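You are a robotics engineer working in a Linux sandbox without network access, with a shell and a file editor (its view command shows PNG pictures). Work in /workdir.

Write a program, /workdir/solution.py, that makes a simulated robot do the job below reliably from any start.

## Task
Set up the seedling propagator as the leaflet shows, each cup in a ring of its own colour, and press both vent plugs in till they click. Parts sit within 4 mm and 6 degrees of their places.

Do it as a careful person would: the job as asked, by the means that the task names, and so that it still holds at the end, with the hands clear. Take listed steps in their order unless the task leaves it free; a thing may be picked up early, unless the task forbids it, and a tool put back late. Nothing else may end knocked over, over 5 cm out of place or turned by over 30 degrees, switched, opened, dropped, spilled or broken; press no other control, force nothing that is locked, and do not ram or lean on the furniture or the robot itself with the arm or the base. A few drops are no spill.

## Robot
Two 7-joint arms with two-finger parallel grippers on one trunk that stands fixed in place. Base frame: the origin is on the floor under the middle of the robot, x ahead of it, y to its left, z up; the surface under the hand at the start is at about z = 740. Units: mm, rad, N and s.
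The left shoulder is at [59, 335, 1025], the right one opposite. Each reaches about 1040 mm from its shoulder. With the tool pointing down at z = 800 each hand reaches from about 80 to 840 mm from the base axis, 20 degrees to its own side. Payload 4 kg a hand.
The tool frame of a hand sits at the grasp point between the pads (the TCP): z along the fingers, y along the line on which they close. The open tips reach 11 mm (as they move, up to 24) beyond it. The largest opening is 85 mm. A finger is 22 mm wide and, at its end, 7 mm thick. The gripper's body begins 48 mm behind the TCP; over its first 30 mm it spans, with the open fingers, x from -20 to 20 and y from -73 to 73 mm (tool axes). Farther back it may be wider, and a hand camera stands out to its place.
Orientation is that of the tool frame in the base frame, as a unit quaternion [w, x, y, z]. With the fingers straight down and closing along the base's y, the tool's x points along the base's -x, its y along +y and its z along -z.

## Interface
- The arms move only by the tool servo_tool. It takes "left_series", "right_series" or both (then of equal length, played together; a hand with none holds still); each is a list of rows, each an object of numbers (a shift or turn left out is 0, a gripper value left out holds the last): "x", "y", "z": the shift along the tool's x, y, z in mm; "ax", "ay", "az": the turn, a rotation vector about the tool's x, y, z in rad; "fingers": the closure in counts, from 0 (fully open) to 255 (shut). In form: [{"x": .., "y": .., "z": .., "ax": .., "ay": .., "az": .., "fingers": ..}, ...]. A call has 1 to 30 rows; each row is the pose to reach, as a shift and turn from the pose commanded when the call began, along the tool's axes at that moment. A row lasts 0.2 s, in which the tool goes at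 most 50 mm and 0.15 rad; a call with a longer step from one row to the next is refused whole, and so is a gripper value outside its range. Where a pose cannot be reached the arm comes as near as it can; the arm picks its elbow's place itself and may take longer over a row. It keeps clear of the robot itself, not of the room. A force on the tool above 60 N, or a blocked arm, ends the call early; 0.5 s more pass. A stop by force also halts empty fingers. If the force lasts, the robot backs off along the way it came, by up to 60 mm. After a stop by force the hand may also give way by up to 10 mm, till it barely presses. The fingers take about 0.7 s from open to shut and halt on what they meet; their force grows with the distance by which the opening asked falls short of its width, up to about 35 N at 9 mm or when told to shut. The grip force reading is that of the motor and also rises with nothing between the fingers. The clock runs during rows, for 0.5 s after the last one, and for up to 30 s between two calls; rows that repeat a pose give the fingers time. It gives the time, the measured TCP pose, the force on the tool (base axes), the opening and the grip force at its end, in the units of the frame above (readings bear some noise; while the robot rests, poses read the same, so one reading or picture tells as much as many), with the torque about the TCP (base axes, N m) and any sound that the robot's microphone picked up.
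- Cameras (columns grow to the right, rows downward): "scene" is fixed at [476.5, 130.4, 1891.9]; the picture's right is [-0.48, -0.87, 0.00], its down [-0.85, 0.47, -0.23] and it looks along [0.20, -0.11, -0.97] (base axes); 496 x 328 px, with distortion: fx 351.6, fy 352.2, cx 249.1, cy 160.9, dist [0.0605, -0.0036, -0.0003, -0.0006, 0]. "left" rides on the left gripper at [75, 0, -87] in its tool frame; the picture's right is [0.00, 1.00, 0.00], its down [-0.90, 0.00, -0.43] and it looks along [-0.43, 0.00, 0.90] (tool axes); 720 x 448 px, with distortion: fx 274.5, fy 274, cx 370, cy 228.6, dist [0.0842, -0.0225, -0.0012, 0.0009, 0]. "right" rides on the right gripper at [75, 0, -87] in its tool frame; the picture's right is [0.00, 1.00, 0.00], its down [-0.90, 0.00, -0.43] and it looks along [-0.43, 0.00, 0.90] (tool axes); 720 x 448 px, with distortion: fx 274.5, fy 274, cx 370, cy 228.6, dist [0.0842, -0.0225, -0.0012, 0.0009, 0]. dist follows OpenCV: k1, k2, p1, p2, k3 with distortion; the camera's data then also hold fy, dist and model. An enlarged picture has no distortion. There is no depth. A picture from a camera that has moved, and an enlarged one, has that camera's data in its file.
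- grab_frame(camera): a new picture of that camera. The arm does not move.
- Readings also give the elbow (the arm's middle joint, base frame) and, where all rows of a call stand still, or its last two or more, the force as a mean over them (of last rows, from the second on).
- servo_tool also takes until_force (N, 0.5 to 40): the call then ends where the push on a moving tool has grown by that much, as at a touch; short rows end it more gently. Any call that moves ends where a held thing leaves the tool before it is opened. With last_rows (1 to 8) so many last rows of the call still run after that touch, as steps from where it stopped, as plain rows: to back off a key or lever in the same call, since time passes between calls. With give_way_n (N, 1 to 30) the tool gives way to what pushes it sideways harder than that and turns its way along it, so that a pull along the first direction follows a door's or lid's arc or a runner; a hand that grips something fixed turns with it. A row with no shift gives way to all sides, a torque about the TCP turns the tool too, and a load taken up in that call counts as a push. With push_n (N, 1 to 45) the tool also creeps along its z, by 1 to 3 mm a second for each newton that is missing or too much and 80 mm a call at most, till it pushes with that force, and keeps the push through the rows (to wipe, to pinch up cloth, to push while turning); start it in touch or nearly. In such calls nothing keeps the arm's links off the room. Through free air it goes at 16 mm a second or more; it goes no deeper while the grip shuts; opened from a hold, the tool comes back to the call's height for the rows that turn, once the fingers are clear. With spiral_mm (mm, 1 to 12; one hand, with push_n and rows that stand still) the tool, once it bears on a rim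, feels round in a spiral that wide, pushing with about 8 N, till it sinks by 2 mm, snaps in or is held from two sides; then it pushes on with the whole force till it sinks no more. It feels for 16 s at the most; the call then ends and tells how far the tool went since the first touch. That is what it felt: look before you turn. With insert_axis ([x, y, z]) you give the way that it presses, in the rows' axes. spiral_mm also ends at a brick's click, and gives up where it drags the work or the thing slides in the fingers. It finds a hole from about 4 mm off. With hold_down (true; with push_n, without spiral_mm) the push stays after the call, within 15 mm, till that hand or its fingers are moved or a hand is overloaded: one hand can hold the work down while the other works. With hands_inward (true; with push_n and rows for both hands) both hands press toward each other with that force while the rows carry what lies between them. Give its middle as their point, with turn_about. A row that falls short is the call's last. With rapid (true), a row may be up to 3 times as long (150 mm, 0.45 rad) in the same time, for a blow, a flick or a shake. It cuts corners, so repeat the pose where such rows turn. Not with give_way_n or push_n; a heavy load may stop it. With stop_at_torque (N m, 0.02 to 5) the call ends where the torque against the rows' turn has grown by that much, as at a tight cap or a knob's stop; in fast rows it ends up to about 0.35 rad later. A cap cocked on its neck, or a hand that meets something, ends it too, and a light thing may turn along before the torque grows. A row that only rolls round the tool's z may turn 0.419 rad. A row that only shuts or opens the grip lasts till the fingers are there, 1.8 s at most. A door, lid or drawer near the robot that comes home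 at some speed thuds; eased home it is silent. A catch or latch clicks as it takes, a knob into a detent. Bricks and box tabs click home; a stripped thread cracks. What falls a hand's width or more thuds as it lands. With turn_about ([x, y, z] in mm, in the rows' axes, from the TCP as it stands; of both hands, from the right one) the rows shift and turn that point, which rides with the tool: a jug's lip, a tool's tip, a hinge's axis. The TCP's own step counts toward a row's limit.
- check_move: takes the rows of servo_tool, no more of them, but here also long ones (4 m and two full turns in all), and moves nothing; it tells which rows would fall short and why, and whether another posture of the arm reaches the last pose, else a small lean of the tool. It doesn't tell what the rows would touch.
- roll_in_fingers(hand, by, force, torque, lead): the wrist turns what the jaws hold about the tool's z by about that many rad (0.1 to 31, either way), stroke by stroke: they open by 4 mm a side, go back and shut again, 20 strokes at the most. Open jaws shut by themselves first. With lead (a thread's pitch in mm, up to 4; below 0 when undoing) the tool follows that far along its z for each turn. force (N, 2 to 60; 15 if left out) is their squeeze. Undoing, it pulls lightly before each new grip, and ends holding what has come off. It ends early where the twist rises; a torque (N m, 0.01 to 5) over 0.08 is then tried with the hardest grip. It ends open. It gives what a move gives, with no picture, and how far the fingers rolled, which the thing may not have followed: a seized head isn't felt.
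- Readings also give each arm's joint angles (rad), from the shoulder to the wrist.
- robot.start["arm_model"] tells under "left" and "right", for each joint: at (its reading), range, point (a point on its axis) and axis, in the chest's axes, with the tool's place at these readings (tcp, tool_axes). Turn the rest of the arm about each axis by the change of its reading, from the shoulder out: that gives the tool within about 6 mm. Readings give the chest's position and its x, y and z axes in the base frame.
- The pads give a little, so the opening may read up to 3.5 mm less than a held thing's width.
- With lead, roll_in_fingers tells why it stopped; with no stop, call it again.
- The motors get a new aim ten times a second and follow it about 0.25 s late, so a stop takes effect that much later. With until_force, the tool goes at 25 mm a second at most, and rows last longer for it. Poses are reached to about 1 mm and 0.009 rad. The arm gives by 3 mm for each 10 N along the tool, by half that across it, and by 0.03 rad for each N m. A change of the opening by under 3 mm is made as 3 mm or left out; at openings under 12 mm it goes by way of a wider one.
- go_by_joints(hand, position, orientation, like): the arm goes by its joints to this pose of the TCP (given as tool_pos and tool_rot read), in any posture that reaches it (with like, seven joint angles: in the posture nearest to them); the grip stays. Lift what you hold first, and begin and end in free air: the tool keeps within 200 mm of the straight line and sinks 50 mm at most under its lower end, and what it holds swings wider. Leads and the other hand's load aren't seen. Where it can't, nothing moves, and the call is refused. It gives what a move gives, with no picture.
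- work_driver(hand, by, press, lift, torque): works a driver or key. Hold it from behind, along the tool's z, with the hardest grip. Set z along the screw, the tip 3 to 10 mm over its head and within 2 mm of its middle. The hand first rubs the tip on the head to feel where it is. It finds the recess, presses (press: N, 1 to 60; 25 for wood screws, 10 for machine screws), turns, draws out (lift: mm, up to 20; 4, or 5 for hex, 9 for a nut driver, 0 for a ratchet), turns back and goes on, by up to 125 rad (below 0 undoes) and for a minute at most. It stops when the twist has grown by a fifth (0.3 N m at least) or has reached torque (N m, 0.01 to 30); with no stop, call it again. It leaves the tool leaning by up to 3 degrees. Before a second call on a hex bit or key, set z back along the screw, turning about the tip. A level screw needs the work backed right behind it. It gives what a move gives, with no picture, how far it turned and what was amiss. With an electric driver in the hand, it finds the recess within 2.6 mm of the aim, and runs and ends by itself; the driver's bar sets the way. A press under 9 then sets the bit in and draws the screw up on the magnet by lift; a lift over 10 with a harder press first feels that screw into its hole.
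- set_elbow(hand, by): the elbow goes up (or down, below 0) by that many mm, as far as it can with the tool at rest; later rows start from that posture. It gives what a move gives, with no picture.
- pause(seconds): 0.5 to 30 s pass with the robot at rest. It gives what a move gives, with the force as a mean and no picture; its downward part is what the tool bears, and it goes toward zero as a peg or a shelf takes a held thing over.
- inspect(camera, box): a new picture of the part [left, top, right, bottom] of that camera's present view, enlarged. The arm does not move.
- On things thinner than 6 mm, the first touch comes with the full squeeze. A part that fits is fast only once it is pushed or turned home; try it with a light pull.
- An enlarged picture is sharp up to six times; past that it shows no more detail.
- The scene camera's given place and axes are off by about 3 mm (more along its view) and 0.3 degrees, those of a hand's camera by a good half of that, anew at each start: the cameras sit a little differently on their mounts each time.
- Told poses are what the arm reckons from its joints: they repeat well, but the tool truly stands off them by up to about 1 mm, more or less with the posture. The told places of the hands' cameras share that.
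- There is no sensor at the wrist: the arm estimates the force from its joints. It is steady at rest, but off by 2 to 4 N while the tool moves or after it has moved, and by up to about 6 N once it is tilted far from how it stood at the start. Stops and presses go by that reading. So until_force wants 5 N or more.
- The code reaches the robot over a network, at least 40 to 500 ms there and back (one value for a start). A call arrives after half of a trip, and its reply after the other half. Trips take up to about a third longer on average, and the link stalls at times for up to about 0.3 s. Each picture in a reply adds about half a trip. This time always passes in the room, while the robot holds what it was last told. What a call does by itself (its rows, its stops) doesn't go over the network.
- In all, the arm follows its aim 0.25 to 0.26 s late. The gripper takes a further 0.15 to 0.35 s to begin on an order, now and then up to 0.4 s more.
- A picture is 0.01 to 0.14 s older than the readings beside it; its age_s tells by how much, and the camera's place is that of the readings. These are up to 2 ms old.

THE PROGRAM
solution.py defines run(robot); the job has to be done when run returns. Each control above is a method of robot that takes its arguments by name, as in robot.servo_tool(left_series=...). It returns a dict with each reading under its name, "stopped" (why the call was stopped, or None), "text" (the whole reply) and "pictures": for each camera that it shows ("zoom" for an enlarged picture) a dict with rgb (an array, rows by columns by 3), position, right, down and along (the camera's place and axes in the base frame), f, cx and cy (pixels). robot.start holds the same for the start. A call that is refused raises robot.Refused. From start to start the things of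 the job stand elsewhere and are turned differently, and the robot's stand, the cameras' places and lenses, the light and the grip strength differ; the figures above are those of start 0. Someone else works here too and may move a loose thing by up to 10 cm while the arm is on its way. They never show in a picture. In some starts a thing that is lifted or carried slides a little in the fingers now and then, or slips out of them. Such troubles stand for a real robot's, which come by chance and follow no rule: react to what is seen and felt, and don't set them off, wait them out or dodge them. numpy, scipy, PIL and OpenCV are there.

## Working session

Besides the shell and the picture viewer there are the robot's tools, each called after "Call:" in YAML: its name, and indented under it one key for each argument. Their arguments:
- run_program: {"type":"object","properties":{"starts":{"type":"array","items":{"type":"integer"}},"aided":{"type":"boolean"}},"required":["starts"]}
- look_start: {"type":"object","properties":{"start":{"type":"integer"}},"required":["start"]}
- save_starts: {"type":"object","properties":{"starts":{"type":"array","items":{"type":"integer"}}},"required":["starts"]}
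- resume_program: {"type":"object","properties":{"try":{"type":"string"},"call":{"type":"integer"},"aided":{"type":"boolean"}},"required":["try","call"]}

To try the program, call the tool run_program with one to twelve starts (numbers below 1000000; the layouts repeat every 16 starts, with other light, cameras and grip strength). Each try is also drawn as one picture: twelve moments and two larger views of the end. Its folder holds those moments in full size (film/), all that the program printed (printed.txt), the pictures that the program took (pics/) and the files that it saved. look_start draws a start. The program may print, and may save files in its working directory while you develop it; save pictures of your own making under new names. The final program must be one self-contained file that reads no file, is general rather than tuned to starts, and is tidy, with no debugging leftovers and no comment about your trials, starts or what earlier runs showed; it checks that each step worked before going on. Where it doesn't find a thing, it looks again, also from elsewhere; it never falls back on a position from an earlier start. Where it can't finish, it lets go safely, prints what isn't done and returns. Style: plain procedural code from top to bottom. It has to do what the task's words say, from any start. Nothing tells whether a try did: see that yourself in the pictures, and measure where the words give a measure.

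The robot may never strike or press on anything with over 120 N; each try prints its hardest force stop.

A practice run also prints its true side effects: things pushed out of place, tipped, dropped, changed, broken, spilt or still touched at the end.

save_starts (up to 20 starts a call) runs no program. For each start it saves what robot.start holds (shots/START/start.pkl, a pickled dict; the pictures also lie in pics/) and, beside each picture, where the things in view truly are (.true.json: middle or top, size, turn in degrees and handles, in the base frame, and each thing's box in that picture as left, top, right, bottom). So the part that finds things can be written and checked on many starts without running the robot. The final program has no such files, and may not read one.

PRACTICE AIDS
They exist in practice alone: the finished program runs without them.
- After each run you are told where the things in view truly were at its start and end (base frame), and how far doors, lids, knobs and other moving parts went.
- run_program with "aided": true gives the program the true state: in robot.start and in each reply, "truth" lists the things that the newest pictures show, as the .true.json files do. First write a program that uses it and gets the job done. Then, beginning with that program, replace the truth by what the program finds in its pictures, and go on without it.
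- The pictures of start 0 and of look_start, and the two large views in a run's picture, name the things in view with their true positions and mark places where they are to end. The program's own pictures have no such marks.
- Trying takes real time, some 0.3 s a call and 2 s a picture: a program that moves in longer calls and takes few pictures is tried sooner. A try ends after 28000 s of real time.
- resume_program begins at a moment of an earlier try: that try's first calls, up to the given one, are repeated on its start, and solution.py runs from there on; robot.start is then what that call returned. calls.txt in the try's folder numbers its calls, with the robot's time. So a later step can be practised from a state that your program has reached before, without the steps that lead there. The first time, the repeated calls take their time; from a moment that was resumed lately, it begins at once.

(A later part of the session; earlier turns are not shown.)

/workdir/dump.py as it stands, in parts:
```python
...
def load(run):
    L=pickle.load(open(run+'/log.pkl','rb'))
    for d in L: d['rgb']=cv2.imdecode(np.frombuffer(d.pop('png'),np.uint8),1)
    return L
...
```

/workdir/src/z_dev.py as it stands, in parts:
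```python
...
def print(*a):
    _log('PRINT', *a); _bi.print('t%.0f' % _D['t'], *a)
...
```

```bash
cd /workdir; cat src/e_plan.py; cat src/z_dev.py; cat src/x_tuck.py
```

```text
# ---------------------------------------------------------------- planning

# How parts are held: their width there, how high and how far behind their middle the fingertips' lower edge is, the
# openings before and in the grip, the hand's headings from the part's yaw (any, if none) and its tilts, the best first.
# A fallen part is stood up on its foot by a change of the hand's tilt, the lean.
TILTS = (35, 40, 30, 45, 25, 50, 55, 60, 65)
LEG = dict(width=15, low=17, behind=4, wide=38, shut=0, tilts=TILTS)
CUP = dict(width=45, low=35.5, behind=3, wide=63, shut=41, tilts=TILTS)
PLUG = dict(width=26, low=6.5, behind=3, wide=46, shut=0, tilts=TILTS)
DECK = dict(width=50, low=7.5, behind=2, wide=70, shut=0, tilts=TILTS, turns=(90, 270))
DOME = dict(width=60, low=108.5, behind=2, wide=80, shut=0, tilts=TILTS, turns=(90, 270))
GRIPS = {
    'leg': [LEG], 'cup': [CUP], 'plug': [PLUG], 'deck': [DECK], 'dome': [DOME],
    'fallen leg': [dict(LEG, low=2.5, behind=-3, wide=31, turns=(180,), tilts=(60, 65), lean=-97, foot=(-23.8, 11.6)),
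                   dict(LEG, low=2.5, behind=-3, wide=31, turns=(0,), tilts=(-30, -35), lean=97, foot=(-23.8, 11.6))],
    'fallen cup': [dict(CUP, low=12, behind=-4, wide=66, turns=(180,), tilts=(55, 60, 50, 65, 45), lean=-77, foot=(-40.4, 14.1)),
                   dict(CUP, low=12, behind=-4, wide=66, turns=(0,), tilts=(-20, -25, -15, -30, -10), lean=77, foot=(-40.4, 14.1))],
}
# Grips that serve to put a part down elsewhere, turned the way that its own grip needs.
DETOUR_GRIPS = {
    'deck': [DECK, dict(DECK, width=6, behind=6, wide=26, turns=(0, 180))],
    'dome': [DOME, dict(DOME, width=12, behind=6, wide=32, turns=(0, 180))],
    'fallen leg': [dict(LEG, low=2.5, behind=behind, wide=31, turns=(turn,)) for turn, behind in ((0, 3), (180, -1))],
    'fallen cup': [dict(CUP, low=12, behind=behind, wide=66, turns=(turn,)) for turn, behind in ((0, 3), (180, 1))],
}


def gripped(grip, tilt):
    """Where the middle of a gripped part's underside is in the tool frame."""
    edge = (np.copysign(11, -tilt), 0, tip(grip['width']))
    return edge + (grip['behind'], 0, -grip['low']) @ axes(np.array([0, 0, 0, 0, tilt]))


def foot(pose, grip):
    """The point of a gripped part that is set down on its goal."""
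    u, h = grip.get('foot', (0, 0))
    return place(pose, (u, 0), h)


def effort(hand, station, width, solid):
    """How awkward a station is: turned far, near the end of the arm's reach, on the other side, or close to things."""
    line = arm(hand, station)
    far = np.linalg.norm(line + up(110))
    turn = abs(wrap(station[3] - np.degrees(np.arctan2(line[1], line[0]))))
    across = max(-station[1] * SIDE[hand], 0)
    if far > REACH or np.linalg.norm(line) < 300 or turn > 125 or across > 290:
        return np.inf
    gap = gaps(station[:3] + tool_points(width) @ axes(station).T, solid)
    return turn / 30 + max(far - 680, 0) / 15 + across / 200 + (0.5 * np.maximum(12 - gap, 0) + 20 * np.maximum(2 - gap, 0)).sum()


def easiest(hand, pose, turns, tilt, middle, width, solid):
    """The least effort with which a hand holds a part at a pose, and the station for it."""
    if turns:
        headings = wrap(pose[2] + np.array(turns))
    else:
        headings = np.degrees(np.arctan2(pose[1] - 335 * SIDE[hand], pose[0])) + np.arange(-90, 91, 10)
    stations = [holding(pose, az, tilt, middle) for az in headings]
    return min(((effort(hand, station, width, solid), station) for station in stations), key=lambda pair: pair[0])


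def plans(kind, pose, goal, grips, solid):
    """The ways in which one hand takes a part from a pose to a goal, the easiest first. Those tried in vain count as harder."""
    found = []
    for hand, grip in product(SIDE, grips):
        for rank, tilt in enumerate(grip['tilts']):
            first, take = easiest(hand, pose, grip.get('turns'), tilt, gripped(grip, tilt), grip['wide'], solid)
            if first < 60:
                second, put = easiest(hand, goal, None if 'lean' in grip else grip.get('turns'), tilt + grip.get('lean', 0),
                                      (foot(pose, grip) - take[:3]) @ axes(take), grip['width'] + 8, solid)
                tries = sum(np.abs(take - other).max() < 12 for other in S['tried'])
                found.append(dict(effort=first + second + 0.55 * rank + 2 * tries, hand=hand, grip=grip, take=take, put=put,
                                  goal=goal, outline=(place(pose, underside(kind)) - take[:3]) @ axes(take)))
    return sorted((plan for plan in found if plan['effort'] < 100), key=lambda plan: plan['effort'])


def passable(plan, solid):
    points = np.vstack([tool_points(plan['grip']['width'])[::3], plan['outline']])
    return route(plan['hand'], plan['take'], plan['put'], points, solid)[0] > 18


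def free_spots(kind, near, yaws, solid):
    """Poses on the table with room for a part; those near a place and not turned far from the first yaw come first."""
    spots = [np.r_[place(the('table')['pose'], uv)[:2], yaw, 0]
             for uv in patch(range(-480, 481, 30), range(-270, 91, 30)) for yaw in yaws]
    spots.sort(key=lambda spot: apart(spot, near) / 100 + abs(spot[2] - yaws[0]) / 30)
    return (spot for spot in spots if on_table(place(spot, underside(kind))) and gaps(place(spot, underside(kind)), solid).min() > 30)


def detour(kind, pose, goal, solid):
    """A plan to put a part down on a free spot from which a hand takes it to its goal, or stands it up, with ease."""
    yaws = (180 if kind in FALLEN else goal[2]) + np.array([0, 1, -1, 2, -2, 3, -3, 4, -4]) * (25 if kind in FALLEN else 15)
    pairs = ((first, second) for spot in islice(free_spots(kind, pose, yaws, solid), 1500)
             for first in plans(kind, pose, spot, DETOUR_GRIPS[kind], solid)[:1]
             for second in plans(kind, spot, spot if kind in FALLEN else goal, GRIPS[kind], solid)[:1] if second['effort'] < 7)
    pairs = sorted(islice(pairs, 100), key=lambda pair: pair[0]['effort'] + pair[1]['effort'])
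    return next((first for first, second in pairs[:30] if passable(first, solid) and passable(second, solid)), None)


def plan_for(thing, goal):
    """How to move a part next: to its goal (a fallen one to a free spot, upright) or, if it lies badly, to a better spot first."""
    kind, pose, solid = thing['kind'], thing['pose'], blocks(thing)
    goals = islice(free_spots(FALLEN[kind], pose, (0,), solid), 0, 60, 6) if kind in FALLEN else [goal]
    options = sorted((plan for goal in goals for plan in plans(kind, pose, goal, GRIPS[kind], solid)), key=lambda plan: plan['effort'])
    plan = next((plan for plan in options[:30] if passable(plan, solid)), None)
    if kind in DETOUR_GRIPS and (plan is None or plan['effort'] > 9):
        other = detour(kind, pose, goal, solid)
        if other and (plan is None or other['effort'] < plan['effort'] + 3):
            return other
    return plan


def candidates(kind):
    """The loose parts of a kind with their slots, in the order in which to take them.

    Fallen ones and those in the base already go first; the others are paired with the slots from right to left.
    """
    def slots_for(colour):
        return sorted((slot for slot in open_slots(kind) if slot_colour(kind, slot) == colour),
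                      key=lambda slot: slot_pose(kind, slot)[1])
    parts = sorted((thing for thing in things(kind) if thing['slot'] is None), key=lambda thing: thing['pose'][1])
    pairs = [(thing, None) for thing in things(*FALLEN) if FALLEN[thing['kind']] == kind]
    pairs += [(part, min(slots_for(part['colour']), key=lambda slot: apart(slot_pose(kind, slot), part['pose'])))
              for part in parts if part['pose'][3] > 2 and slots_for(part['colour'])]
    for slot in open_slots(kind):
        colour = slot_colour(kind, slot)
        fitting = [part for part in parts if part['colour'] == colour]
        if fitting:
            pairs.append((fitting[min(slots_for(colour).index(slot), len(fitting) - 1)], slot))
    return pairs + [(part, open_slots(kind)[0]) for part in parts if not slots_for(part['colour'])]


def choose(kind):
    """The part to move next, its slot (None if it is only to be put down better) and the plan."""
    for thing, slot in candidates(kind):
        goal = None if slot is None else slot_pose(kind, slot)
        plan = plan_for(thing, goal)
        if plan:
            S['tried'].append(plan['take'])
            return thing, slot if plan['goal'] is goal else None, plan
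    raise Mishap('no %s was found within reach' % kind)


# ======== development wrapper (not part of the final program)
import pickle as _pickle, builtins as _bi, time as _time, traceback as _tb
_OUT = open('log.txt', 'w'); _LOG = []; _D = dict(calls=0, truth=[], known={}, t=0, elbow=1e9, rel=None)
np.set_printoptions(precision=1, suppress=True, linewidth=220)
def name(k, c): return c + ' ' + k if c else k
def _log(*a): _bi.print(*a, file=_OUT, flush=True)
def print(*a):
    _log('PRINT', *a); _bi.print('t%.0f' % _D['t'], *a)
class _Stop(BaseException): pass
def _tp(t): return np.array([t['centre'][0], t['centre'][1], t['yaw'], t['foot_top_z'][0] - TABLE])
def _true(kind, pose):
    c = [t for t in _D['truth'] if t['name'].endswith('dome' if kind == 'vent' else 'base' if kind == 'socket' else kind)]
    if not c: return None
    ps = [(_tp(t), t['tilt']) for t in c]
    if kind == 'vent': ps = [(np.r_[place(p, uv)[:2], p[2:]], tl) for p, tl in ps for uv in VENTS]
    if kind == 'socket': ps = [(np.r_[place(p, uv)[:2], p[2:]], tl) for p, tl in ps for uv in SOCKETS]
    return min(ps, key=lambda p: apart(p[0], pose))
def _err(kind, pose):
    t = _true(kind, pose)
    if t is None: return ''
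    e = pose - t[0]; e[2] = 0 if kind in ROUND + ('vent', 'socket') else wrap(e[2], 180)
    return 'err %s tilt %s' % (e, t[1])
def _watch(r):
    if 'truth' not in r: return
    _D['truth'] = r['truth']; load = S.get('load')
    if load and 'left_tool_pos' in r:
        w, x, y, z = r[load['hand'] + '_tool_rot']; R = Rotation.from_quat([x, y, z, w]).as_matrix(); p = np.array(r[load['hand'] + '_tool_pos'])
        c = [t for t in r['truth'] if t['name'].endswith(load['thing']['kind'].split()[-1])]
        if c:
            t = min(c, key=lambda t: np.linalg.norm(t['centre'] - p)); rel = R.T @ (t['centre'] - p)
            if _D['rel'] is not None and (np.linalg.norm(rel - _D['rel'][0]) > 2.5 or abs(t['tilt'] - _D['rel'][1]) > 2):
                _log('SLID', t['name'], r['t'], 'tool frame', rel - _D['rel'][0], 'world', R @ (rel - _D['rel'][0]), 'tilt', t['tilt'], 'at', t['centre'])
            _D['rel'] = (rel, t['tilt'])
    elif not load: _D['rel'] = None
class _Proxy:
    def __init__(s, r): s._r = r; s.start = r.start; s.Refused = r.Refused
    def __getattr__(s, k):
        def call(**kw):
            _D['calls'] += 1
            if _D['calls'] > 1000: raise _Stop('call cap')
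            st = [f.name for f in _tb.extract_stack()[:-1] if not f.name.startswith(('_', '<')) and f.name not in ('servo', 'shoot', 'run')]
            st = [n for n in st if n not in ('assemble', 'advance', 'install')]; st = '/'.join(st[-4:])
            try: r = getattr(s._r, k)(**kw)
            except s.Refused as e:
                _log('REFUSED', st, e); raise
            _watch(r)
            if k == 'grab_frame':
                h = kw['camera']; pic = r['pictures'][h]; d = {a: b for a, b in pic.items() if a != 'rgb'}; p, R = tool(h); sn = stance(h)
                d.update(png=cv2.imencode('.png', pic['rgb'])[1].tobytes(), truth=r.get('truth'), tag=st + ' ' + _D.get('kind', ''), hand=h, p=p, R=R, width=opening(h), az=sn[3], tilt=sn[4], tint=S['tint'].get(h))
                _LOG.append(d); _log('  #%d pic %d %s' % (_D['calls'], len(_LOG) - 1, st))
            elif 't' in r:
                _D['t'] = r['t']; h = kw.get('hand') or ('left' if 'left_series' in kw else 'right')
                extra = [(a, r[a]) for a in r if a not in ('stopped', 'text', 't', 'chest position', 'chest axes', 'truth', 'pictures') and not a.startswith(('left_', 'right_', 'stopped')) and 'allow' not in a]
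                _log('  #%d %.0f %s %s %s F%s w%.1f el%s q%s' % (_D['calls'], r['t'], st, h[0], r[h + '_tool_pos'], r[h + '_ft_force'], r[h + '_gripper_width'], [int(v) for v in r[h + '_elbow']], r[h + '_joint angles'][4:]), (r['stopped'] or '')[:110], str(extra)[:220] if extra else '')
                if things('table'): _D['elbow'] = min(_D['elbow'], r['right_elbow'][1] - the('table')['pose'][1] + 612)
            return r
        return call
_fit = fit
def fit(pic, kind, pose, *a):
    m, q = _fit(pic, kind, pose, *a); _log('    fit %s %.2f %s %s' % (kind, m, q, _err(kind, q))); return m, q
_take_stock = take_stock
def take_stock(pics):
    _take_stock(pics)
    _log('STOCK', '; '.join('%s %s %s' % (name(t['kind'], t.get('colour')), t['pose'], t['slot'] if t['slot'] is not None else '%.2f' % t.get('score', 0)) for t in S['things']))
    if SURVEY_ONLY: raise _Stop('survey only')
_plan_for = plan_for
def plan_for(thing, goal):
    t0 = _time.process_time(); _D['kind'] = thing['kind']; p = _plan_for(thing, goal)
    if p is None: _log('PLAN none', thing['kind'], thing['pose'], '%.1fs' % (_time.process_time() - t0)); return p
    _log('PLAN', name(thing['kind'], thing['colour']), thing['pose'], '->', p['goal'], 'effort %.1f' % p['effort'], p['hand'], p['take'][3:], p['put'][3:], p['grip']['width'], '%.1fs' % (_time.process_time() - t0)); return p
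_feel_down = feel_down
def feel_down(hand, station, step, force):
    v = _feel_down(hand, station, step, force); load = S['load']; txt = ''
    if load and _D['truth'] and load['thing']['kind'] in STEPS:
        k = load['thing']['kind']; t = _true(k, load_pose()); c = _true(STEPS[k][0], load_pose())
        if t and c:
            g = min((np.r_[place(c[0], uv)[:2], c[0][2]] for uv in STEPS[k][1]), key=lambda g: apart(g, t[0]))
            txt = '%s true off %s yaw %.0f z %.0f tilt %s' % (k, t[0][:2] - g[:2], 0 if k in ROUND else wrap(t[0][2] - g[2], 180), t[0][3], t[1])
    _log('    FELT%d short %.1f miss %s %s' % (step, v, (stance(hand) - station)[:2], txt)); return v
_examine = examine
def examine(thing, plan):
    ok = _examine(thing, plan); _log('    EXAMINED', ok, thing['kind'], thing['colour'], thing['pose'], '%.2f' % thing['score']); return ok
_tuck_in = tuck_in
def tuck_in(hand, station):
    ok = _tuck_in(hand, station); _log('    TUCK', ok); return ok
_run = run
def _brief():
    out = []
    for t in _D['truth']:
        if t['tilt'] > 3: out.append('%s TILT %s at %s' % (t['name'], t['tilt'], t['centre']))
    return out
def run(robot):
    try: _run(_Proxy(robot))
    except _Stop as e: print('STOP', e)
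    finally:
        _pickle.dump(_LOG, open('log.pkl', 'wb')); print('calls', _D['calls'], 'elbow-wall', round(_D['elbow']), 'lens', {h[0]: round(float(v), 3) for h, v in S['lens'].items()}, 'cpu', round(_time.process_time()), *_brief())

def _cups():
    b = [t for t in _D['truth'] if t['name'] == 'cup deck']
    if not b: return {}
    return {(t['name'][:1], t['centre'][0] > b[0]['centre'][0]): (t['yaw'], t['centre'][2]) for t in _D['truth'] if 'seedling' in t['name']}
def _note(tag, before):
    now = _cups(); d = [abs(wrap(now[k][0] - before[k][0])) for k in now if k in before]
    b = _true('base', the('base')['pose'])
    _log('EXP', tag, 'kick', max(d, default=-1), 'n', len(d), 'maxz', max([v[1] for v in now.values()], default=0), 'base', b and b[0])
_lower = lower
def lower(hand, station, kind):
    if kind == 'dome' and not _D.get('tucked'):
        _D['tucked'] = True
        move(hand, shifted(station, stance(hand)[2] - station[2])); move(hand, shifted(station, 24))
        b0 = _true('base', the('base')['pose'])[0]; st = station
        offs = [(0, 0), (2, 0), (-2, 0), (0, 2), (0, -2), (0, 0), (1.5, 1.5), (-1.5, -1.5), (1.5, -1.5), (-1.5, 1.5)]
        for i in range(20):
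            b = _true('base', the('base')['pose'])[0]
            if apart(b, b0) > 1.5 or abs(wrap(b[2] - b0[2], 180)) > 0.5: st = station + np.r_[b[:2] - b0[:2], 0, wrap(b[2] - b0[2], 180), 0]
            off = offs[i % 10]; before = _cups(); spot = st + np.r_[off, 0, 0, 0]
            settle(hand, shifted(spot, 24)); check_load(); t0 = _true('dome', load_pose())
            ok = _tuck_in(hand, spot); short = _feel_down(hand, shifted(spot, -1), 4, 5) if ok else stance(hand)[2] - spot[2]
            t = _true('dome', load_pose())
            move(hand, shifted(stance(hand), spot[2] + 24 - stance(hand)[2]), step=10)
            _note('dome off %s ok %s short %.0f pre %s z %s tilt %s' % (off, ok, short, t0[0][:2] - b[:2], t[0][3], t[1]), before)
        station = st
    _lower(hand, station, kind)
```

```bash
cd /workdir; cat src/f_job.py
```

```text
# ---------------------------------------------------------------- the job

# Bringing a part in: how far above and short of its place it is looked at, from how high the hand feels its way down,
# how much too high it is on a rim, and how far aside its seat is sought then.
LANDINGS = {
    'leg': dict(rise=50, back=52, feel=12, rim=3.2, seek=1.8),
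    'deck': dict(rise=30, back=60, feel=18, rim=6.5, seek=2.5),
    'cup': dict(rise=95, back=55, feel=40, rim=9.5, seek=4.0),
    'dome': dict(rise=90, back=0, feel=24, rim=7.0, seek=2.2),
    'plug': dict(rise=30, back=40, feel=12, rim=6.0, seek=2.0),
}
HOLES = {'leg': 'socket', 'plug': 'vent'}
SEEK = [(0, 0), (-1, 0), (1, 0), (0, 1), (0, -1), (-1, 1), (1, -1), (-1, -1), (1, 1)]


def viewpoint(hand, station, kind):
    """From where a hand sees what it grips at a station."""
    view = shifted(station, 125, 70) if kind in BIG else shifted(station, 110, 30)
    line = arm(hand, view)
    view[:3] -= line * max(1 - REACH / np.linalg.norm(line), 0)
    return view


def examine(thing, plan):
    """Takes a close look at a loose part and brings its entry up to date; tells whether the plan still suits it."""
    hand, kind, before = plan['hand'], thing['kind'], thing['pose']
    travel(hand, viewpoint(hand, plan['take'], kind))
    pic = look(hand)
    if kind not in BIG:
        seen = sightings([pic], FALLEN.get(kind, kind), before, 45, thing)
        if not seen or seen[0]['score'] < 0.4:
            raise Mishap('the %s is not where it was' % kind)
        thing.update(seen[0])
    if thing['kind'] not in FALLEN:
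        pose = locate(pic, thing['kind'], thing['pose'], 15)
        if pose is None or not shows([pic], thing['kind'], pose):
            raise Mishap('the %s is not where it was' % kind)
        thing.update(pose=pose, colour=own_colour([pic], thing['kind'], pose))
    stray = not S['wary'] and stray_in(pic, before)
    if stray:
        S['wary'] = True
        raise Mishap('a %s has been moved' % stray)
    return thing['kind'] == kind and apart(thing['pose'], before) < 20 and abs(wrap(thing['pose'][2] - before[2])) < 35


def holds(hand, grip):
    return max(grip['width'] - 3.6, grip['shut'] + 1.3) < opening(hand) < grip['width'] + 4


def pick(thing, plan):
    """Grips a part and lifts it a little."""
    hand, grip, kind, pose = plan['hand'], plan['grip'], thing['kind'], thing['pose']
    az, tilt = plan['take'][3:]
    az += min((wrap(pose[2] + turn - az) for turn in grip.get('turns', ())), key=abs, default=0)
    take = holding(pose, az, tilt, gripped(grip, tilt))
    move(hand, shifted(take, 100), shifted(take, height(kind) - grip['low'] + 8), width=grip['wide'])
    if feel_down(hand, take, 10, 8) > 3:
        raise Mishap('something is in the way at the ' + kind)
    if kind not in FALLEN:
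        match, seen = fit(look(hand), kind, pose)
        if match < CLEAR_MATCH or apart(seen, pose) > 4:
            raise Mishap('the %s is not between the fingers' % kind)
    fingers(hand, grip['shut'])
    if not holds(hand, grip):
        raise Mishap('the %s was not gripped' % kind)
    p, R = tool(hand)
    S['load'] = dict(thing=thing, hand=hand, grip=grip, origin=stance(hand), middle=(foot(pose, grip) - p) @ R, up=R[2],
                     yaw=pose[2] - stance(hand)[3], outline=(place(pose, underside(kind)) - p) @ R)
    move(hand, shifted(stance(hand), 25), step=13)


def load_pose():
    load = S['load']
    p, R = tool(load['hand'])
    x, y, z = p + R @ load['middle']
    return np.array([x, y, stance(load['hand'])[3] + load['yaw'], z - TABLE])


def check_load():
    load = S['load']
    if not holds(load['hand'], load['grip']):
        raise Mishap('the %s has slipped out' % load['thing']['kind'])


def measure_load(pic):
    """Measures how the part really sits in the fingers."""
    load = S['load']
    match, pose = fit(pic, load['thing']['kind'], load_pose(), 7.0)
    if match < CLEAR_MATCH:
        raise Mishap('the %s sits badly in the fingers' % load['thing']['kind'])
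    p, R = tool(load['hand'])
    low = load['grip']['low']
    load.update(middle=(place(pose, h=low) - p) @ R - low * load['up'], yaw=pose[2] - stance(load['hand'])[3])


def load_station(goal, like):
    """The station, turned much like another, at which the part in the hand has a given pose."""
    load = S['load']
    turn = wrap(goal[2] - load['yaw'] - like[3], 180) if load['thing']['kind'] in BIG else 0
    return holding(goal, like[3] + turn, like[4], load['middle'])


def let_go():
    load = S['load']
    load['thing']['pose'], S['load'] = load_pose(), None
    fingers(load['hand'], load['grip']['width'] + 8)
    move(load['hand'], shifted(stance(load['hand']), 70), step=20)


def put_down(plan):
    """Sets the part in the hand down on the table."""
    hand, station = plan['hand'], load_station(plan['goal'], plan['put'])
    travel(hand, shifted(station, 25))
    check_load()
    feel_down(hand, shifted(station, -4 if 'lean' in plan['grip'] else -1), 4, 5)
    let_go()


def hover(hand, station, kind):
    """Carries the part to near a station, where the camera sees both it and its place."""
    landing, points, solid = LANDINGS[kind], hand_outline(hand), blocks(S['load']['thing'])
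    for rise in range(landing['rise'], 130, 8):
        near = shifted(station, rise, landing['back'])
        if clearance(sweep(near, shifted(station, rise), 20) + [near], points, solid) > 9:
            break
    travel(hand, near)
    check_load()


def find_carrier(pic, kind):
    """Measures what a kind of part is set on, and so where the base is."""
    carrier = the(STEPS[kind][0])
    pose = locate(pic, carrier['kind'], carrier['pose'], 110)
    if pose is None:
        raise Mishap('the %s is not where it was' % carrier['kind'])
    set_base(pose)


def sight_base(plan, kind):
    """Measures the base and checks what is in it while the hand is still empty: a big part will hide it."""
    hand = plan['hand']
    travel(hand, shifted(plan['put'], TABLE + 145 - plan['put'][2], 2 * plan['put'][4] - 15))
    pic = look(hand)
    find_carrier(pic, kind)
    if missing([pic]):
        raise Mishap('a fitted part is gone')


def aim(hand, kind, slot, like):
    """Brings the part in the hand near its slot and measures both; gives the station that seats it."""
    for attempt in range(3):
        expected = slot_pose(kind, slot)
        hover(hand, load_station(expected, like), kind)
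        pic = look(hand)
        measure_load(pic)
        if kind == 'deck':
            hide(pic, place(load_pose(), frame(113, 78), 3))
        find_carrier(pic, kind)
        goal = slot_pose(kind, slot)
        if apart(goal, expected) < 8:
            if kind in BIG and attempt == 0:
                goal = expected
            if kind in HOLES:
                goal[:2] = fit(pic, HOLES[kind], np.r_[goal[:3], the(STEPS[kind][0])['pose'][3]], 4.5)[1][:2]
            return load_station(goal, like)
    raise Mishap('the place for the %s does not keep still' % kind)


def tuck_in(hand, station):
    """Tips the dome so that one corner goes inside the base's rim first, and draws it into that corner; tells if it went in."""
    middle, ahead, left = S['load']['middle'], unit(station[3]), unit(station[3] + 90)
    seat = station[:3] + axes(station) @ middle

    def tipped(share, outward, rise):
        R = Rotation.from_rotvec(-share * (0.044 * left + 0.031 * ahead)).as_matrix() @ axes(station)
        return seat + outward * (left - ahead) + up(rise) - R @ middle, R
    for keys in ([(0.5, -1.5, 24), (1, -3, 24), (1, -3, 21), (1, -3, 18), (1, -3, 15)],
                 [(1, -1, 15), (1, 1, 15), (1, 1, 15), (0.75, 1, 12), (0.5, 1, 9), (0.25, 1, 6), (0, 1, 3)]):
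        servo(hand, [row(*tool(hand), *tipped(*key)) for key in keys], until_force=7)
        if tool(hand)[0][2] > tipped(*keys[-1])[0][2] + 3:
            return False
    return True


def touch_down(hand, station, kind):
    """Sets the part down at a station from a little above; gives how much too high it stays."""
    feel = LANDINGS[kind]['feel']
    lift = station[2] + feel - stance(hand)[2]
    if lift > 3:
        move(hand, shifted(stance(hand), lift), step=10)
    settle(hand, shifted(station, feel))
    check_load()
    return feel_down(hand, shifted(station, -1), 4, 5)


def lower(hand, station, kind):
    """Lowers the part onto its seat; where it lands too high, tries all round for the deepest spot."""
    landing = LANDINGS[kind]
    move(hand, shifted(station, stance(hand)[2] - station[2]))
    if feel_down(hand, shifted(station, landing['feel']), 10, 8) > 8:
        raise Mishap('something is in the way of the ' + kind)
    if kind == 'dome' and tuck_in(hand, station):
        feel_down(hand, shifted(station, -1), 4, 5)
        return
    spots, heights = [station + np.r_[aside, 0, 0, 0] * landing['seek'] for aside in SEEK], []
    for spot in spots:
        heights.append(touch_down(hand, spot, kind))
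        if heights[-1] < landing['rim'] or np.ptp(heights) > 4:
            break
    if heights[-1] > min(heights) + 1:
        touch_down(hand, spots[np.argmin(heights)], kind)


def seated(hand, station, kind, slot):
    """Looks at a part that has been let go; gives the picture and the part's pose."""
    travel(hand, viewpoint(hand, station, kind))
    pic = look(hand)
    find_carrier(pic, kind)
    goal = slot_pose(kind, slot)
    pose = locate(pic, kind, goal, 12)
    if pose is None or not shows([pic], kind, pose) or apart(pose, goal) > 4.5:
        raise Mishap('the %s does not sit in its place' % kind)
    return pic, pose


def press(hand, like, pose):
    """Presses a plug with the shut fingertips, harder and harder till it clicks."""
    top = holding(pose, *like[3:], gripped(dict(width=0, low=height('plug'), behind=0), like[4]))
    move(hand, shifted(top, 70), shifted(top, 30), width=0)
    move(hand, shifted(top, 6))
    feel_down(hand, shifted(top, -8), 3, 5)
    # A push straight down would shove the base away from the shoulder, as the arm gives.
    line = arm(hand, top) * (1, 1, 0)
    way = up(-1) - 0.33 * line / np.linalg.norm(line)
    way = tool(hand)[1].T @ way / np.linalg.norm(way)
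    for force in (20, 27, 33, 39, 45):
        if 'snap' not in S['heard']:
            servo(hand, [dict(z=0.0)] * 10, push_n=force, insert_axis=way.tolist())
    servo(hand, [dict(zip('xyz', (-back * way).tolist())) for back in (10, 20, 32, 45, 55, 55)])


def install(thing, slot, plan):
    """Sets the part in the hand in its slot, and checks it."""
    hand, kind = plan['hand'], thing['kind']
    station = aim(hand, kind, slot, plan['put'])
    S['heard'] = ''
    lower(hand, station, kind)
    let_go()
    pic, pose = seated(hand, station, kind, slot)
    if kind == 'deck':
        S['rings'] = [colour_at([pic], pose, 25.3, 6, uv) for uv in RINGS]
    if kind == 'plug':
        for _ in range(2):
            if 'snap' not in S['heard']:
                press(hand, station, pose)
                pic, pose = seated(hand, station, kind, slot)
        if 'snap' not in S['heard']:
            raise Mishap('the plug did not click')
    thing.update(slot=slot, pose=slot_pose(kind, slot))


def advance(kind):
    """Takes one part of a kind a step further; tells whether it is fitted now."""
    thing, slot, plan = choose(kind)
    make_room(plan['hand'])
    if kind in BIG and slot is not None:
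        sight_base(plan, kind)
    if not examine(thing, plan) or slot is not None and thing['colour'] != slot_colour(kind, slot):
        return False
    pick(thing, plan)
    if slot is None:
        put_down(plan)
        if thing['kind'] in FALLEN:
            survey()
        return False
    install(thing, slot, plan)
    S.update(wary=False, tried=[])
    return True


def withdraw():
    """Puts back what is held, lets go and lifts the hands clear."""
    load = S['load']
    if load and holds(load['hand'], load['grip']):
        try:
            travel(load['hand'], shifted(load['origin'], 40))
        except (Mishap, S['robot'].Refused) as why:
            print('Setting the part down where it is:', why)
        feel_down(load['hand'], shifted(stance(load['hand']), load['origin'][2] - stance(load['hand'])[2]), 10, 5)
        let_go()
    S['load'] = None
    for hand in SIDE:
        if stance(hand)[2] < TABLE + 240:
            fingers(hand, min(opening(hand) + 8, 85))
            move(hand, shifted(stance(hand), min(TABLE + 240 - stance(hand)[2], 110)), step=20)


def assemble():
    """Fits the parts in the leaflet's order. After a mishap it surveys the table anew; it gives up when nothing helps."""
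    setbacks, lost = 0, True
    for _ in range(60):
        try:
            if lost:
                withdraw()
                survey()
                lost = False
            kind = next((kind for kind in STEPS if open_slots(kind)), None)
            if kind is None or setbacks > 9:
                return
            setbacks = 0 if advance(kind) else setbacks + 1
        except (Mishap, S['robot'].Refused) as why:
            print('Looking again, as', why)
            setbacks, lost = setbacks + 1, True
            if setbacks > 10:
                return


def run(robot):
    S.update(robot=robot, now=robot.start, things=[], tint={}, lens={}, load=None, heard='', wary=False, tried=[], surveys=0)
    try:
        for hand in SIDE:
            unfold(hand)
        assemble()
        withdraw()
        for hand in SIDE:
            park(hand)
    except (Mishap, robot.Refused) as why:
        print('Stopped, as', why)
    undone = ['%d %s(s) not fitted' % (len(open_slots(kind)), kind) for kind in STEPS if open_slots(kind)]
    print('Not done: ' + ', '.join(undone) if undone else 'The propagator is set up.')
```

```bash
cd /workdir; ls runs | tail -20; cat src/t26.py; python3 src/t26.py runs/024_* 2>&1 | head -40; cat src/st.py
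```

```text
021_start61
022_start63
022_start64
022_start65
022_start66
022_start67
022_start68
022_start73
022_start75
022_start76
022_start79
023_start63
024_start111
024_start83
024_start85
024_start87
024_start89
024_start92
024_start93
024_start96
import re,glob,sys,numpy as np
for f in sorted(g for a in sys.argv[1:] for g in glob.glob('runs/%s*/log.txt'%a)):
    out=[]
    for h,s in (('l',1),('r',-1)):
        Q=np.array([[float(v) for v in (m[1]+','+m[2]).split(',')] for l in open(f) for m in [re.search(r' %s \[.*el\[(.*?)\] q\[(.*?)\]'%h,l)] if m][3:])
        if len(Q)==0: continue
        fl=(Q[:,4]<-0.1)&(abs(Q[:,3])>1.6)
        out.append('%s q5 %.1f q7 %.2f flipped %d elbow in %d low %d'%(h,abs(Q[:,3]).max(),abs(Q[:,5]).max(),fl.sum(),(Q[:,1]*s).min(),Q[:,2].min()))
    print(f[5:-8],' | '.join(out))
import re,sys,glob,collections,numpy as np
np.set_printoptions(precision=1,suppress=True,linewidth=200)
D=collections.defaultdict(list); diff=collections.defaultdict(list)
for f in sorted(g for a in sys.argv[1:] for g in glob.glob('/workdir/runs/%s*/log.txt'%a)):
    pics=[]; cur=None
    for l in open(f):
        m=re.match(r'  #\d+ pic (\d+) (\S+)',l)
        if m: cur=dict(tag=m[2].split('/')[0],fits={},i=m[1]); 
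        if m and pics and cur['tag']=='pick' and pics[-1]['tag']=='pick' and int(pics[-1]['i'])==int(m[1])-1: cur['tag']='at'
        if m: pics.append(cur)
        m=re.match(r'    fit (\w+) ([\d.]+) \[(.*?)\] ?(?:err \[(.*?)\])?',l)
        if m and (m[1] not in cur['fits'] or float(m[2])>cur['fits'][m[1]][0]): cur['fits'][m[1]]=(float(m[2]),np.array(m[4].split(),float) if m[4] else None)
    sight=None
    for p in pics:
        ks=list(p['fits'])
        for k in ks: D[p['tag'],'+'.join(ks),k].append((p['fits'][k][0],f.split('/')[-2][4:].replace('start','')+'#'+p['i']))
        e={k:v[1] for k,v in p['fits'].items() if v[1] is not None}
        if p['tag']=='sight_base': sight=e.get('base')
        if p['tag']=='aim' and len(e)>1:
            for k in ks[1:]: 
                if k in e and ks[0] in e: diff[ks[0],k].append((e[ks[0]]-e[k])[:3])
            if ks[0] in('deck','dome') and sight is not None: diff[ks[0],'sighted'].append((e[ks[0]]-sight)[:3])
for k in sorted(D):
    v=sorted(D[k]); print(k,len(v),'min %.2f (%s) 2nd %.2f med %.2f'%(*v[0],v[min(1,len(v)-1)][0],v[len(v)//2][0]))
for k,v in diff.items():
    v=np.array(v); print(k,len(v),'mean',v.mean(0),'sd',v.std(0),'max',np.abs(v).max(0))
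```

```bash
cd /workdir; python3 - <<'E'
import pickle,glob
s=pickle.load(open(sorted(glob.glob('shots/*/start.pkl'))[0],'rb'))
import numpy as np
np.set_printoptions(precision=3,suppress=True)
for h in ('left','right'):
    print(h, s['arm_model'][h])
E
grep -n "^  #" runs/024_start111/log.txt | cut -c1-190 | head -40
```

```text
left {'at': [-0.15865, 0.57194, -0.784, 1.47009, 0.41155, 1.26903, 2.47313], 'range': [[-3.05433, 3.05433], [-2.19911, 2.19911], [-3.05433, 3.05433], [0.03491, 2.53073], [-3.05433, 3.05433], [-2.04204, 2.04204], [-3.05433, 3.05433]], 'point': [[60.0, 330.0, -128.4], [59.2, 335.3, 0.0], [170.6, 359.6, 176.9], [280.0, 372.5, 356.2], [433.2, 244.2, 296.8], [512.5, 181.4, 265.4], [512.5, 181.2, 97.9]], 'axis': [[0.0, 0.0, -1.0], [-0.1581, 0.9874, 0.0], [0.5345, 0.0855, 0.8409], [0.4744, 0.793, -0.3822], [0.7497, -0.5915, -0.2968], [0.6193, 0.7851, -0.0002], [0.0002, -0.0004, -1.0]], 'slides': [False, False, False, False, False, False, False], 'tcp': [512.5, 181.1, -44.1], 'tool_axes': [[-1.0, -0.0005, -0.0002], [-0.0005, 1.0, -0.0004], [0.0002, -0.0004, -1.0]]}
right {'at': [-0.36774, 0.59935, -1.01508, 1.55177, 0.5236, 1.28386, 2.4213], 'range': [[-3.05433, 3.05433], [-2.19911, 2.19911], [-3.05433, 3.05433], [0.03491, 2.53073], [-3.05433, 3.05433], [-2.04204, 2.04204], [-3.05433, 3.05433]], 'point': [[60.0, -330.0, -128.4], [58.1, -335.0, 0.0], [166.5, -383.6, 173.7], [274.3, -421.5, 350.5], [421.7, -285.0, 294.8], [498.1, -217.9, 265.0], [498.2, -217.7, 97.5]], 'axis': [[0.0, 0.0, 1.0], [0.3594, 0.9332, 0.0], [-0.5264, 0.2027, -0.8257], [-0.465, 0.7444, 0.4792], [-0.7217, -0.6323, 0.2818], [-0.6591, 0.752, -0.0007], [-0.0014, -0.0004, 1.0]], 'slides': [False, False, False, False, False, False, False], 'tcp': [498.4, -217.6, -44.5], 'tool_axes':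 [[-1.0, 0.0007, -0.0014], [0.0007, 1.0, 0.0004], [0.0014, 0.0004, -1.0]]}
1:  #1 1 unfold l [512.0, 183.1, 1045.4] F[-1.1, -0.7, -0.3] w85.3 el[247, 344, 1400] q[0.26, 1.421, 2.325]  
2:  #2 7 unfold/move l [480.2, 299.5, 1020.2] F[0.9, 0.1, -0.6] w85.3 el[183, 332, 1426] q[0.014, 1.251, 0.037]  
3:  #3 9 unfold/move l [480.6, 390.9, 1090.2] F[1.1, 0.0, 0.8] w85.3 el[50, 334, 1445] q[-0.122, 0.909, 0.272]  
4:  #4 10 unfold r [497.9, -217.7, 1031.2] F[-1.0, 1.0, -0.5] w85.3 el[255, -413, 1387] q[0.457, 1.412, 2.197]  
5:  #5 16 unfold/move r [480.5, -299.9, 1020.4] F[-1.1, 0.0, -1.9] w85.3 el[187, -360, 1425] q[0.112, 1.264, -0.173]  
6:  #6 18 unfold/move r [480.5, -390.3, 1090.4] F[-0.4, 1.0, -2.8] w85.3 el[50, -331, 1445] q[-0.126, 0.906, 0.276]  
7:  #7 20 survey/travel/move l [519.5, 310.0, 1019.4] F[1.4, -0.1, 0.6] w85.3 el[102, 335, 1442] q[0.07, 0.609, -0.112]  
8:  #8 pic 0 survey
9:  #9 23 survey/travel/move l [740.2, 310.1, 1049.9] F[0.1, -0.4, 0.7] w85.3 el[244, 332, 1403] q[0.106, 0.436, -0.119]  
10:  #10 pic 1 survey
11:  #11 27 survey/travel/move l [560.3, 19.6, 1020.5] F[1.7, -0.8, -0.3] w85.3 el[180, 204, 1407] q[0.38, 0.803, -0.923]  
12:  #12 pic 2 survey
13:  #13 31 make_room/park/travel/move l [480.1, 389.4, 1090.8] F[0.7, -0.7, -0.1] w85.3 el[47, 338, 1444] q[-0.084, 0.908, 0.229]  
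14:  #14 34 survey/travel/move r [520.0, -389.5, 1019.7] F[-0.7, -1.1, 0.1] w85.3 el[103, -356, 1443] q[-0.082, 0.618, 0.229]  
15:  #15 pic 3 survey
16:  #16 37 survey/travel/move r [739.8, -390.7, 1049.8] F[-1.4, -0.7, -2.2] w85.3 el[242, -389, 1399] q[0.086, 0.452, 0.047]  
17:  #17 pic 4 survey
18:  #18 41 survey/travel/move r [559.8, -99.6, 1020.8] F[-2.0, -1.2, -0.2] w85.3 el[173, -265, 1424] q[0.447, 0.716, -0.866]  
19:  #19 pic 5 survey
94:  #20 63 examine/examine/travel/move r [628.2, 97.5, 1020.1] F[-1.0, -0.5, -0.1] w85.3 el[355, -342, 1323] q[0.241, 0.55, 0.504]  
95:  #21 65 examine/examine/travel/move r [626.6, 97.0, 891.8] F[-1.6, -1.2, -0.6] w85.3 el[399, -334, 1272] q[0.339, 0.257, 0.508]  
96:  #22 pic 6 examine/examine/look
100:  #23 69 pick/move r [641.5, 126.4, 818.2] F[-1.3, -1.2, -0.9] w37.9 el[430, -298, 1220] q[0.372, 0.164, 0.52]  
101:  #24 71 pick/feel_down/feel_down/move r [640.8, 127.0, 782.0] F[-0.5, -0.2, 1.1] w37.9 el[443, -293, 1195] q[0.386, 0.12, 0.534]  
103:  #25 pic 7 pick/look
105:  #26 73 pick/fingers r [640.6, 127.1, 782.0] F[-0.5, 0.2, -0.3] w14.8 el[441, -291, 1197] q[0.38, 0.112, 0.525]  
106:  #27 74 pick/move r [640.9, 127.1, 807.5] F[-0.7, -0.8, -1.8] w14.8 el[434, -295, 1214] q[0.368, 0.15, 0.515]  
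107:  #28 77 aim/hover/travel/move r [786.1, 8.3, 861.1] F[-0.7, -3.2, -1.8] w14.8 el[424, -324, 1236] q[0.281, 0.258, 0.379]  
108:  #29 78 aim/hover/travel/move r [785.6, 8.2, 836.8] F[-1.1, -1.0, -1.2] w14.8 el[430, -318, 1225] q[0.284, 0.222, 0.37]  
109:  #30 pic 8 aim/look
114:  #31 80 lower/move r [825.5, 44.7, 835.7] F[-1.4, -1.7, -0.9] w14.8 el[446, -286, 1186] q[0.279, 0.36, 0.387]  
115:  #32 83 lower/feel_down/feel_down/move r [825.5, 44.6, 799.0] F[0.5, -3.3, 0.2] w14.8 el[454, -284, 1165] q[0.288, 0.302, 0.401]  
117:  #33 84 touch_down/feel_down/feel_down/move r [826.2, 45.0, 790.1] F[-0.4, -2.0, -1.3] w14.8 el[455, -281, 1161] q[0.286, 0.284, 0.391] stopped in row 4 (right hand): the force on the t
119:  #34 86 lower/touch_down/move r [825.3, 44.5, 797.9] F[-0.8, -2.1, -0.5] w14.8 el[454, -282, 1165] q[0.284, 0.307, 0.396]  
120:  #35 87 lower/touch_down/settle/move r [823.8, 44.6, 798.2] F[0.3, -1.5, -0.9] w14.8 el[453, -282, 1167] q[0.284, 0.302, 0.394]  
121:  #36 89 touch_down/feel_down/feel_down/move r [823.0, 44.7, 785.3] F[0.5, -0.5, 0.1] w14.8 el[455, -282, 1159] q[0.288, 0.267, 0.4] stopped in row 4 (right hand): the force on the tool 
123:  #37 90 let_go/fingers r [822.8, 44.8, 785.0] F[0.0, -0.9, -0.6] w23.2 el[455, -282, 1159] q[0.288, 0.267, 0.4]  
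124:  #38 92 let_go/move r [823.8, 44.7, 856.0] F[-0.3, -1.1, -2.2] w23.2 el[439, -285, 1200] q[0.267, 0.375, 0.379]  
125:  #39 93 seated/travel/move r [803.9, 23.3, 895.5] F[-1.2, -1.6, -0.8] w85.3 el[421, -307, 1239] q[0.253, 0.389, 0.37]  
126:  #40 pic 9 seated/look
```

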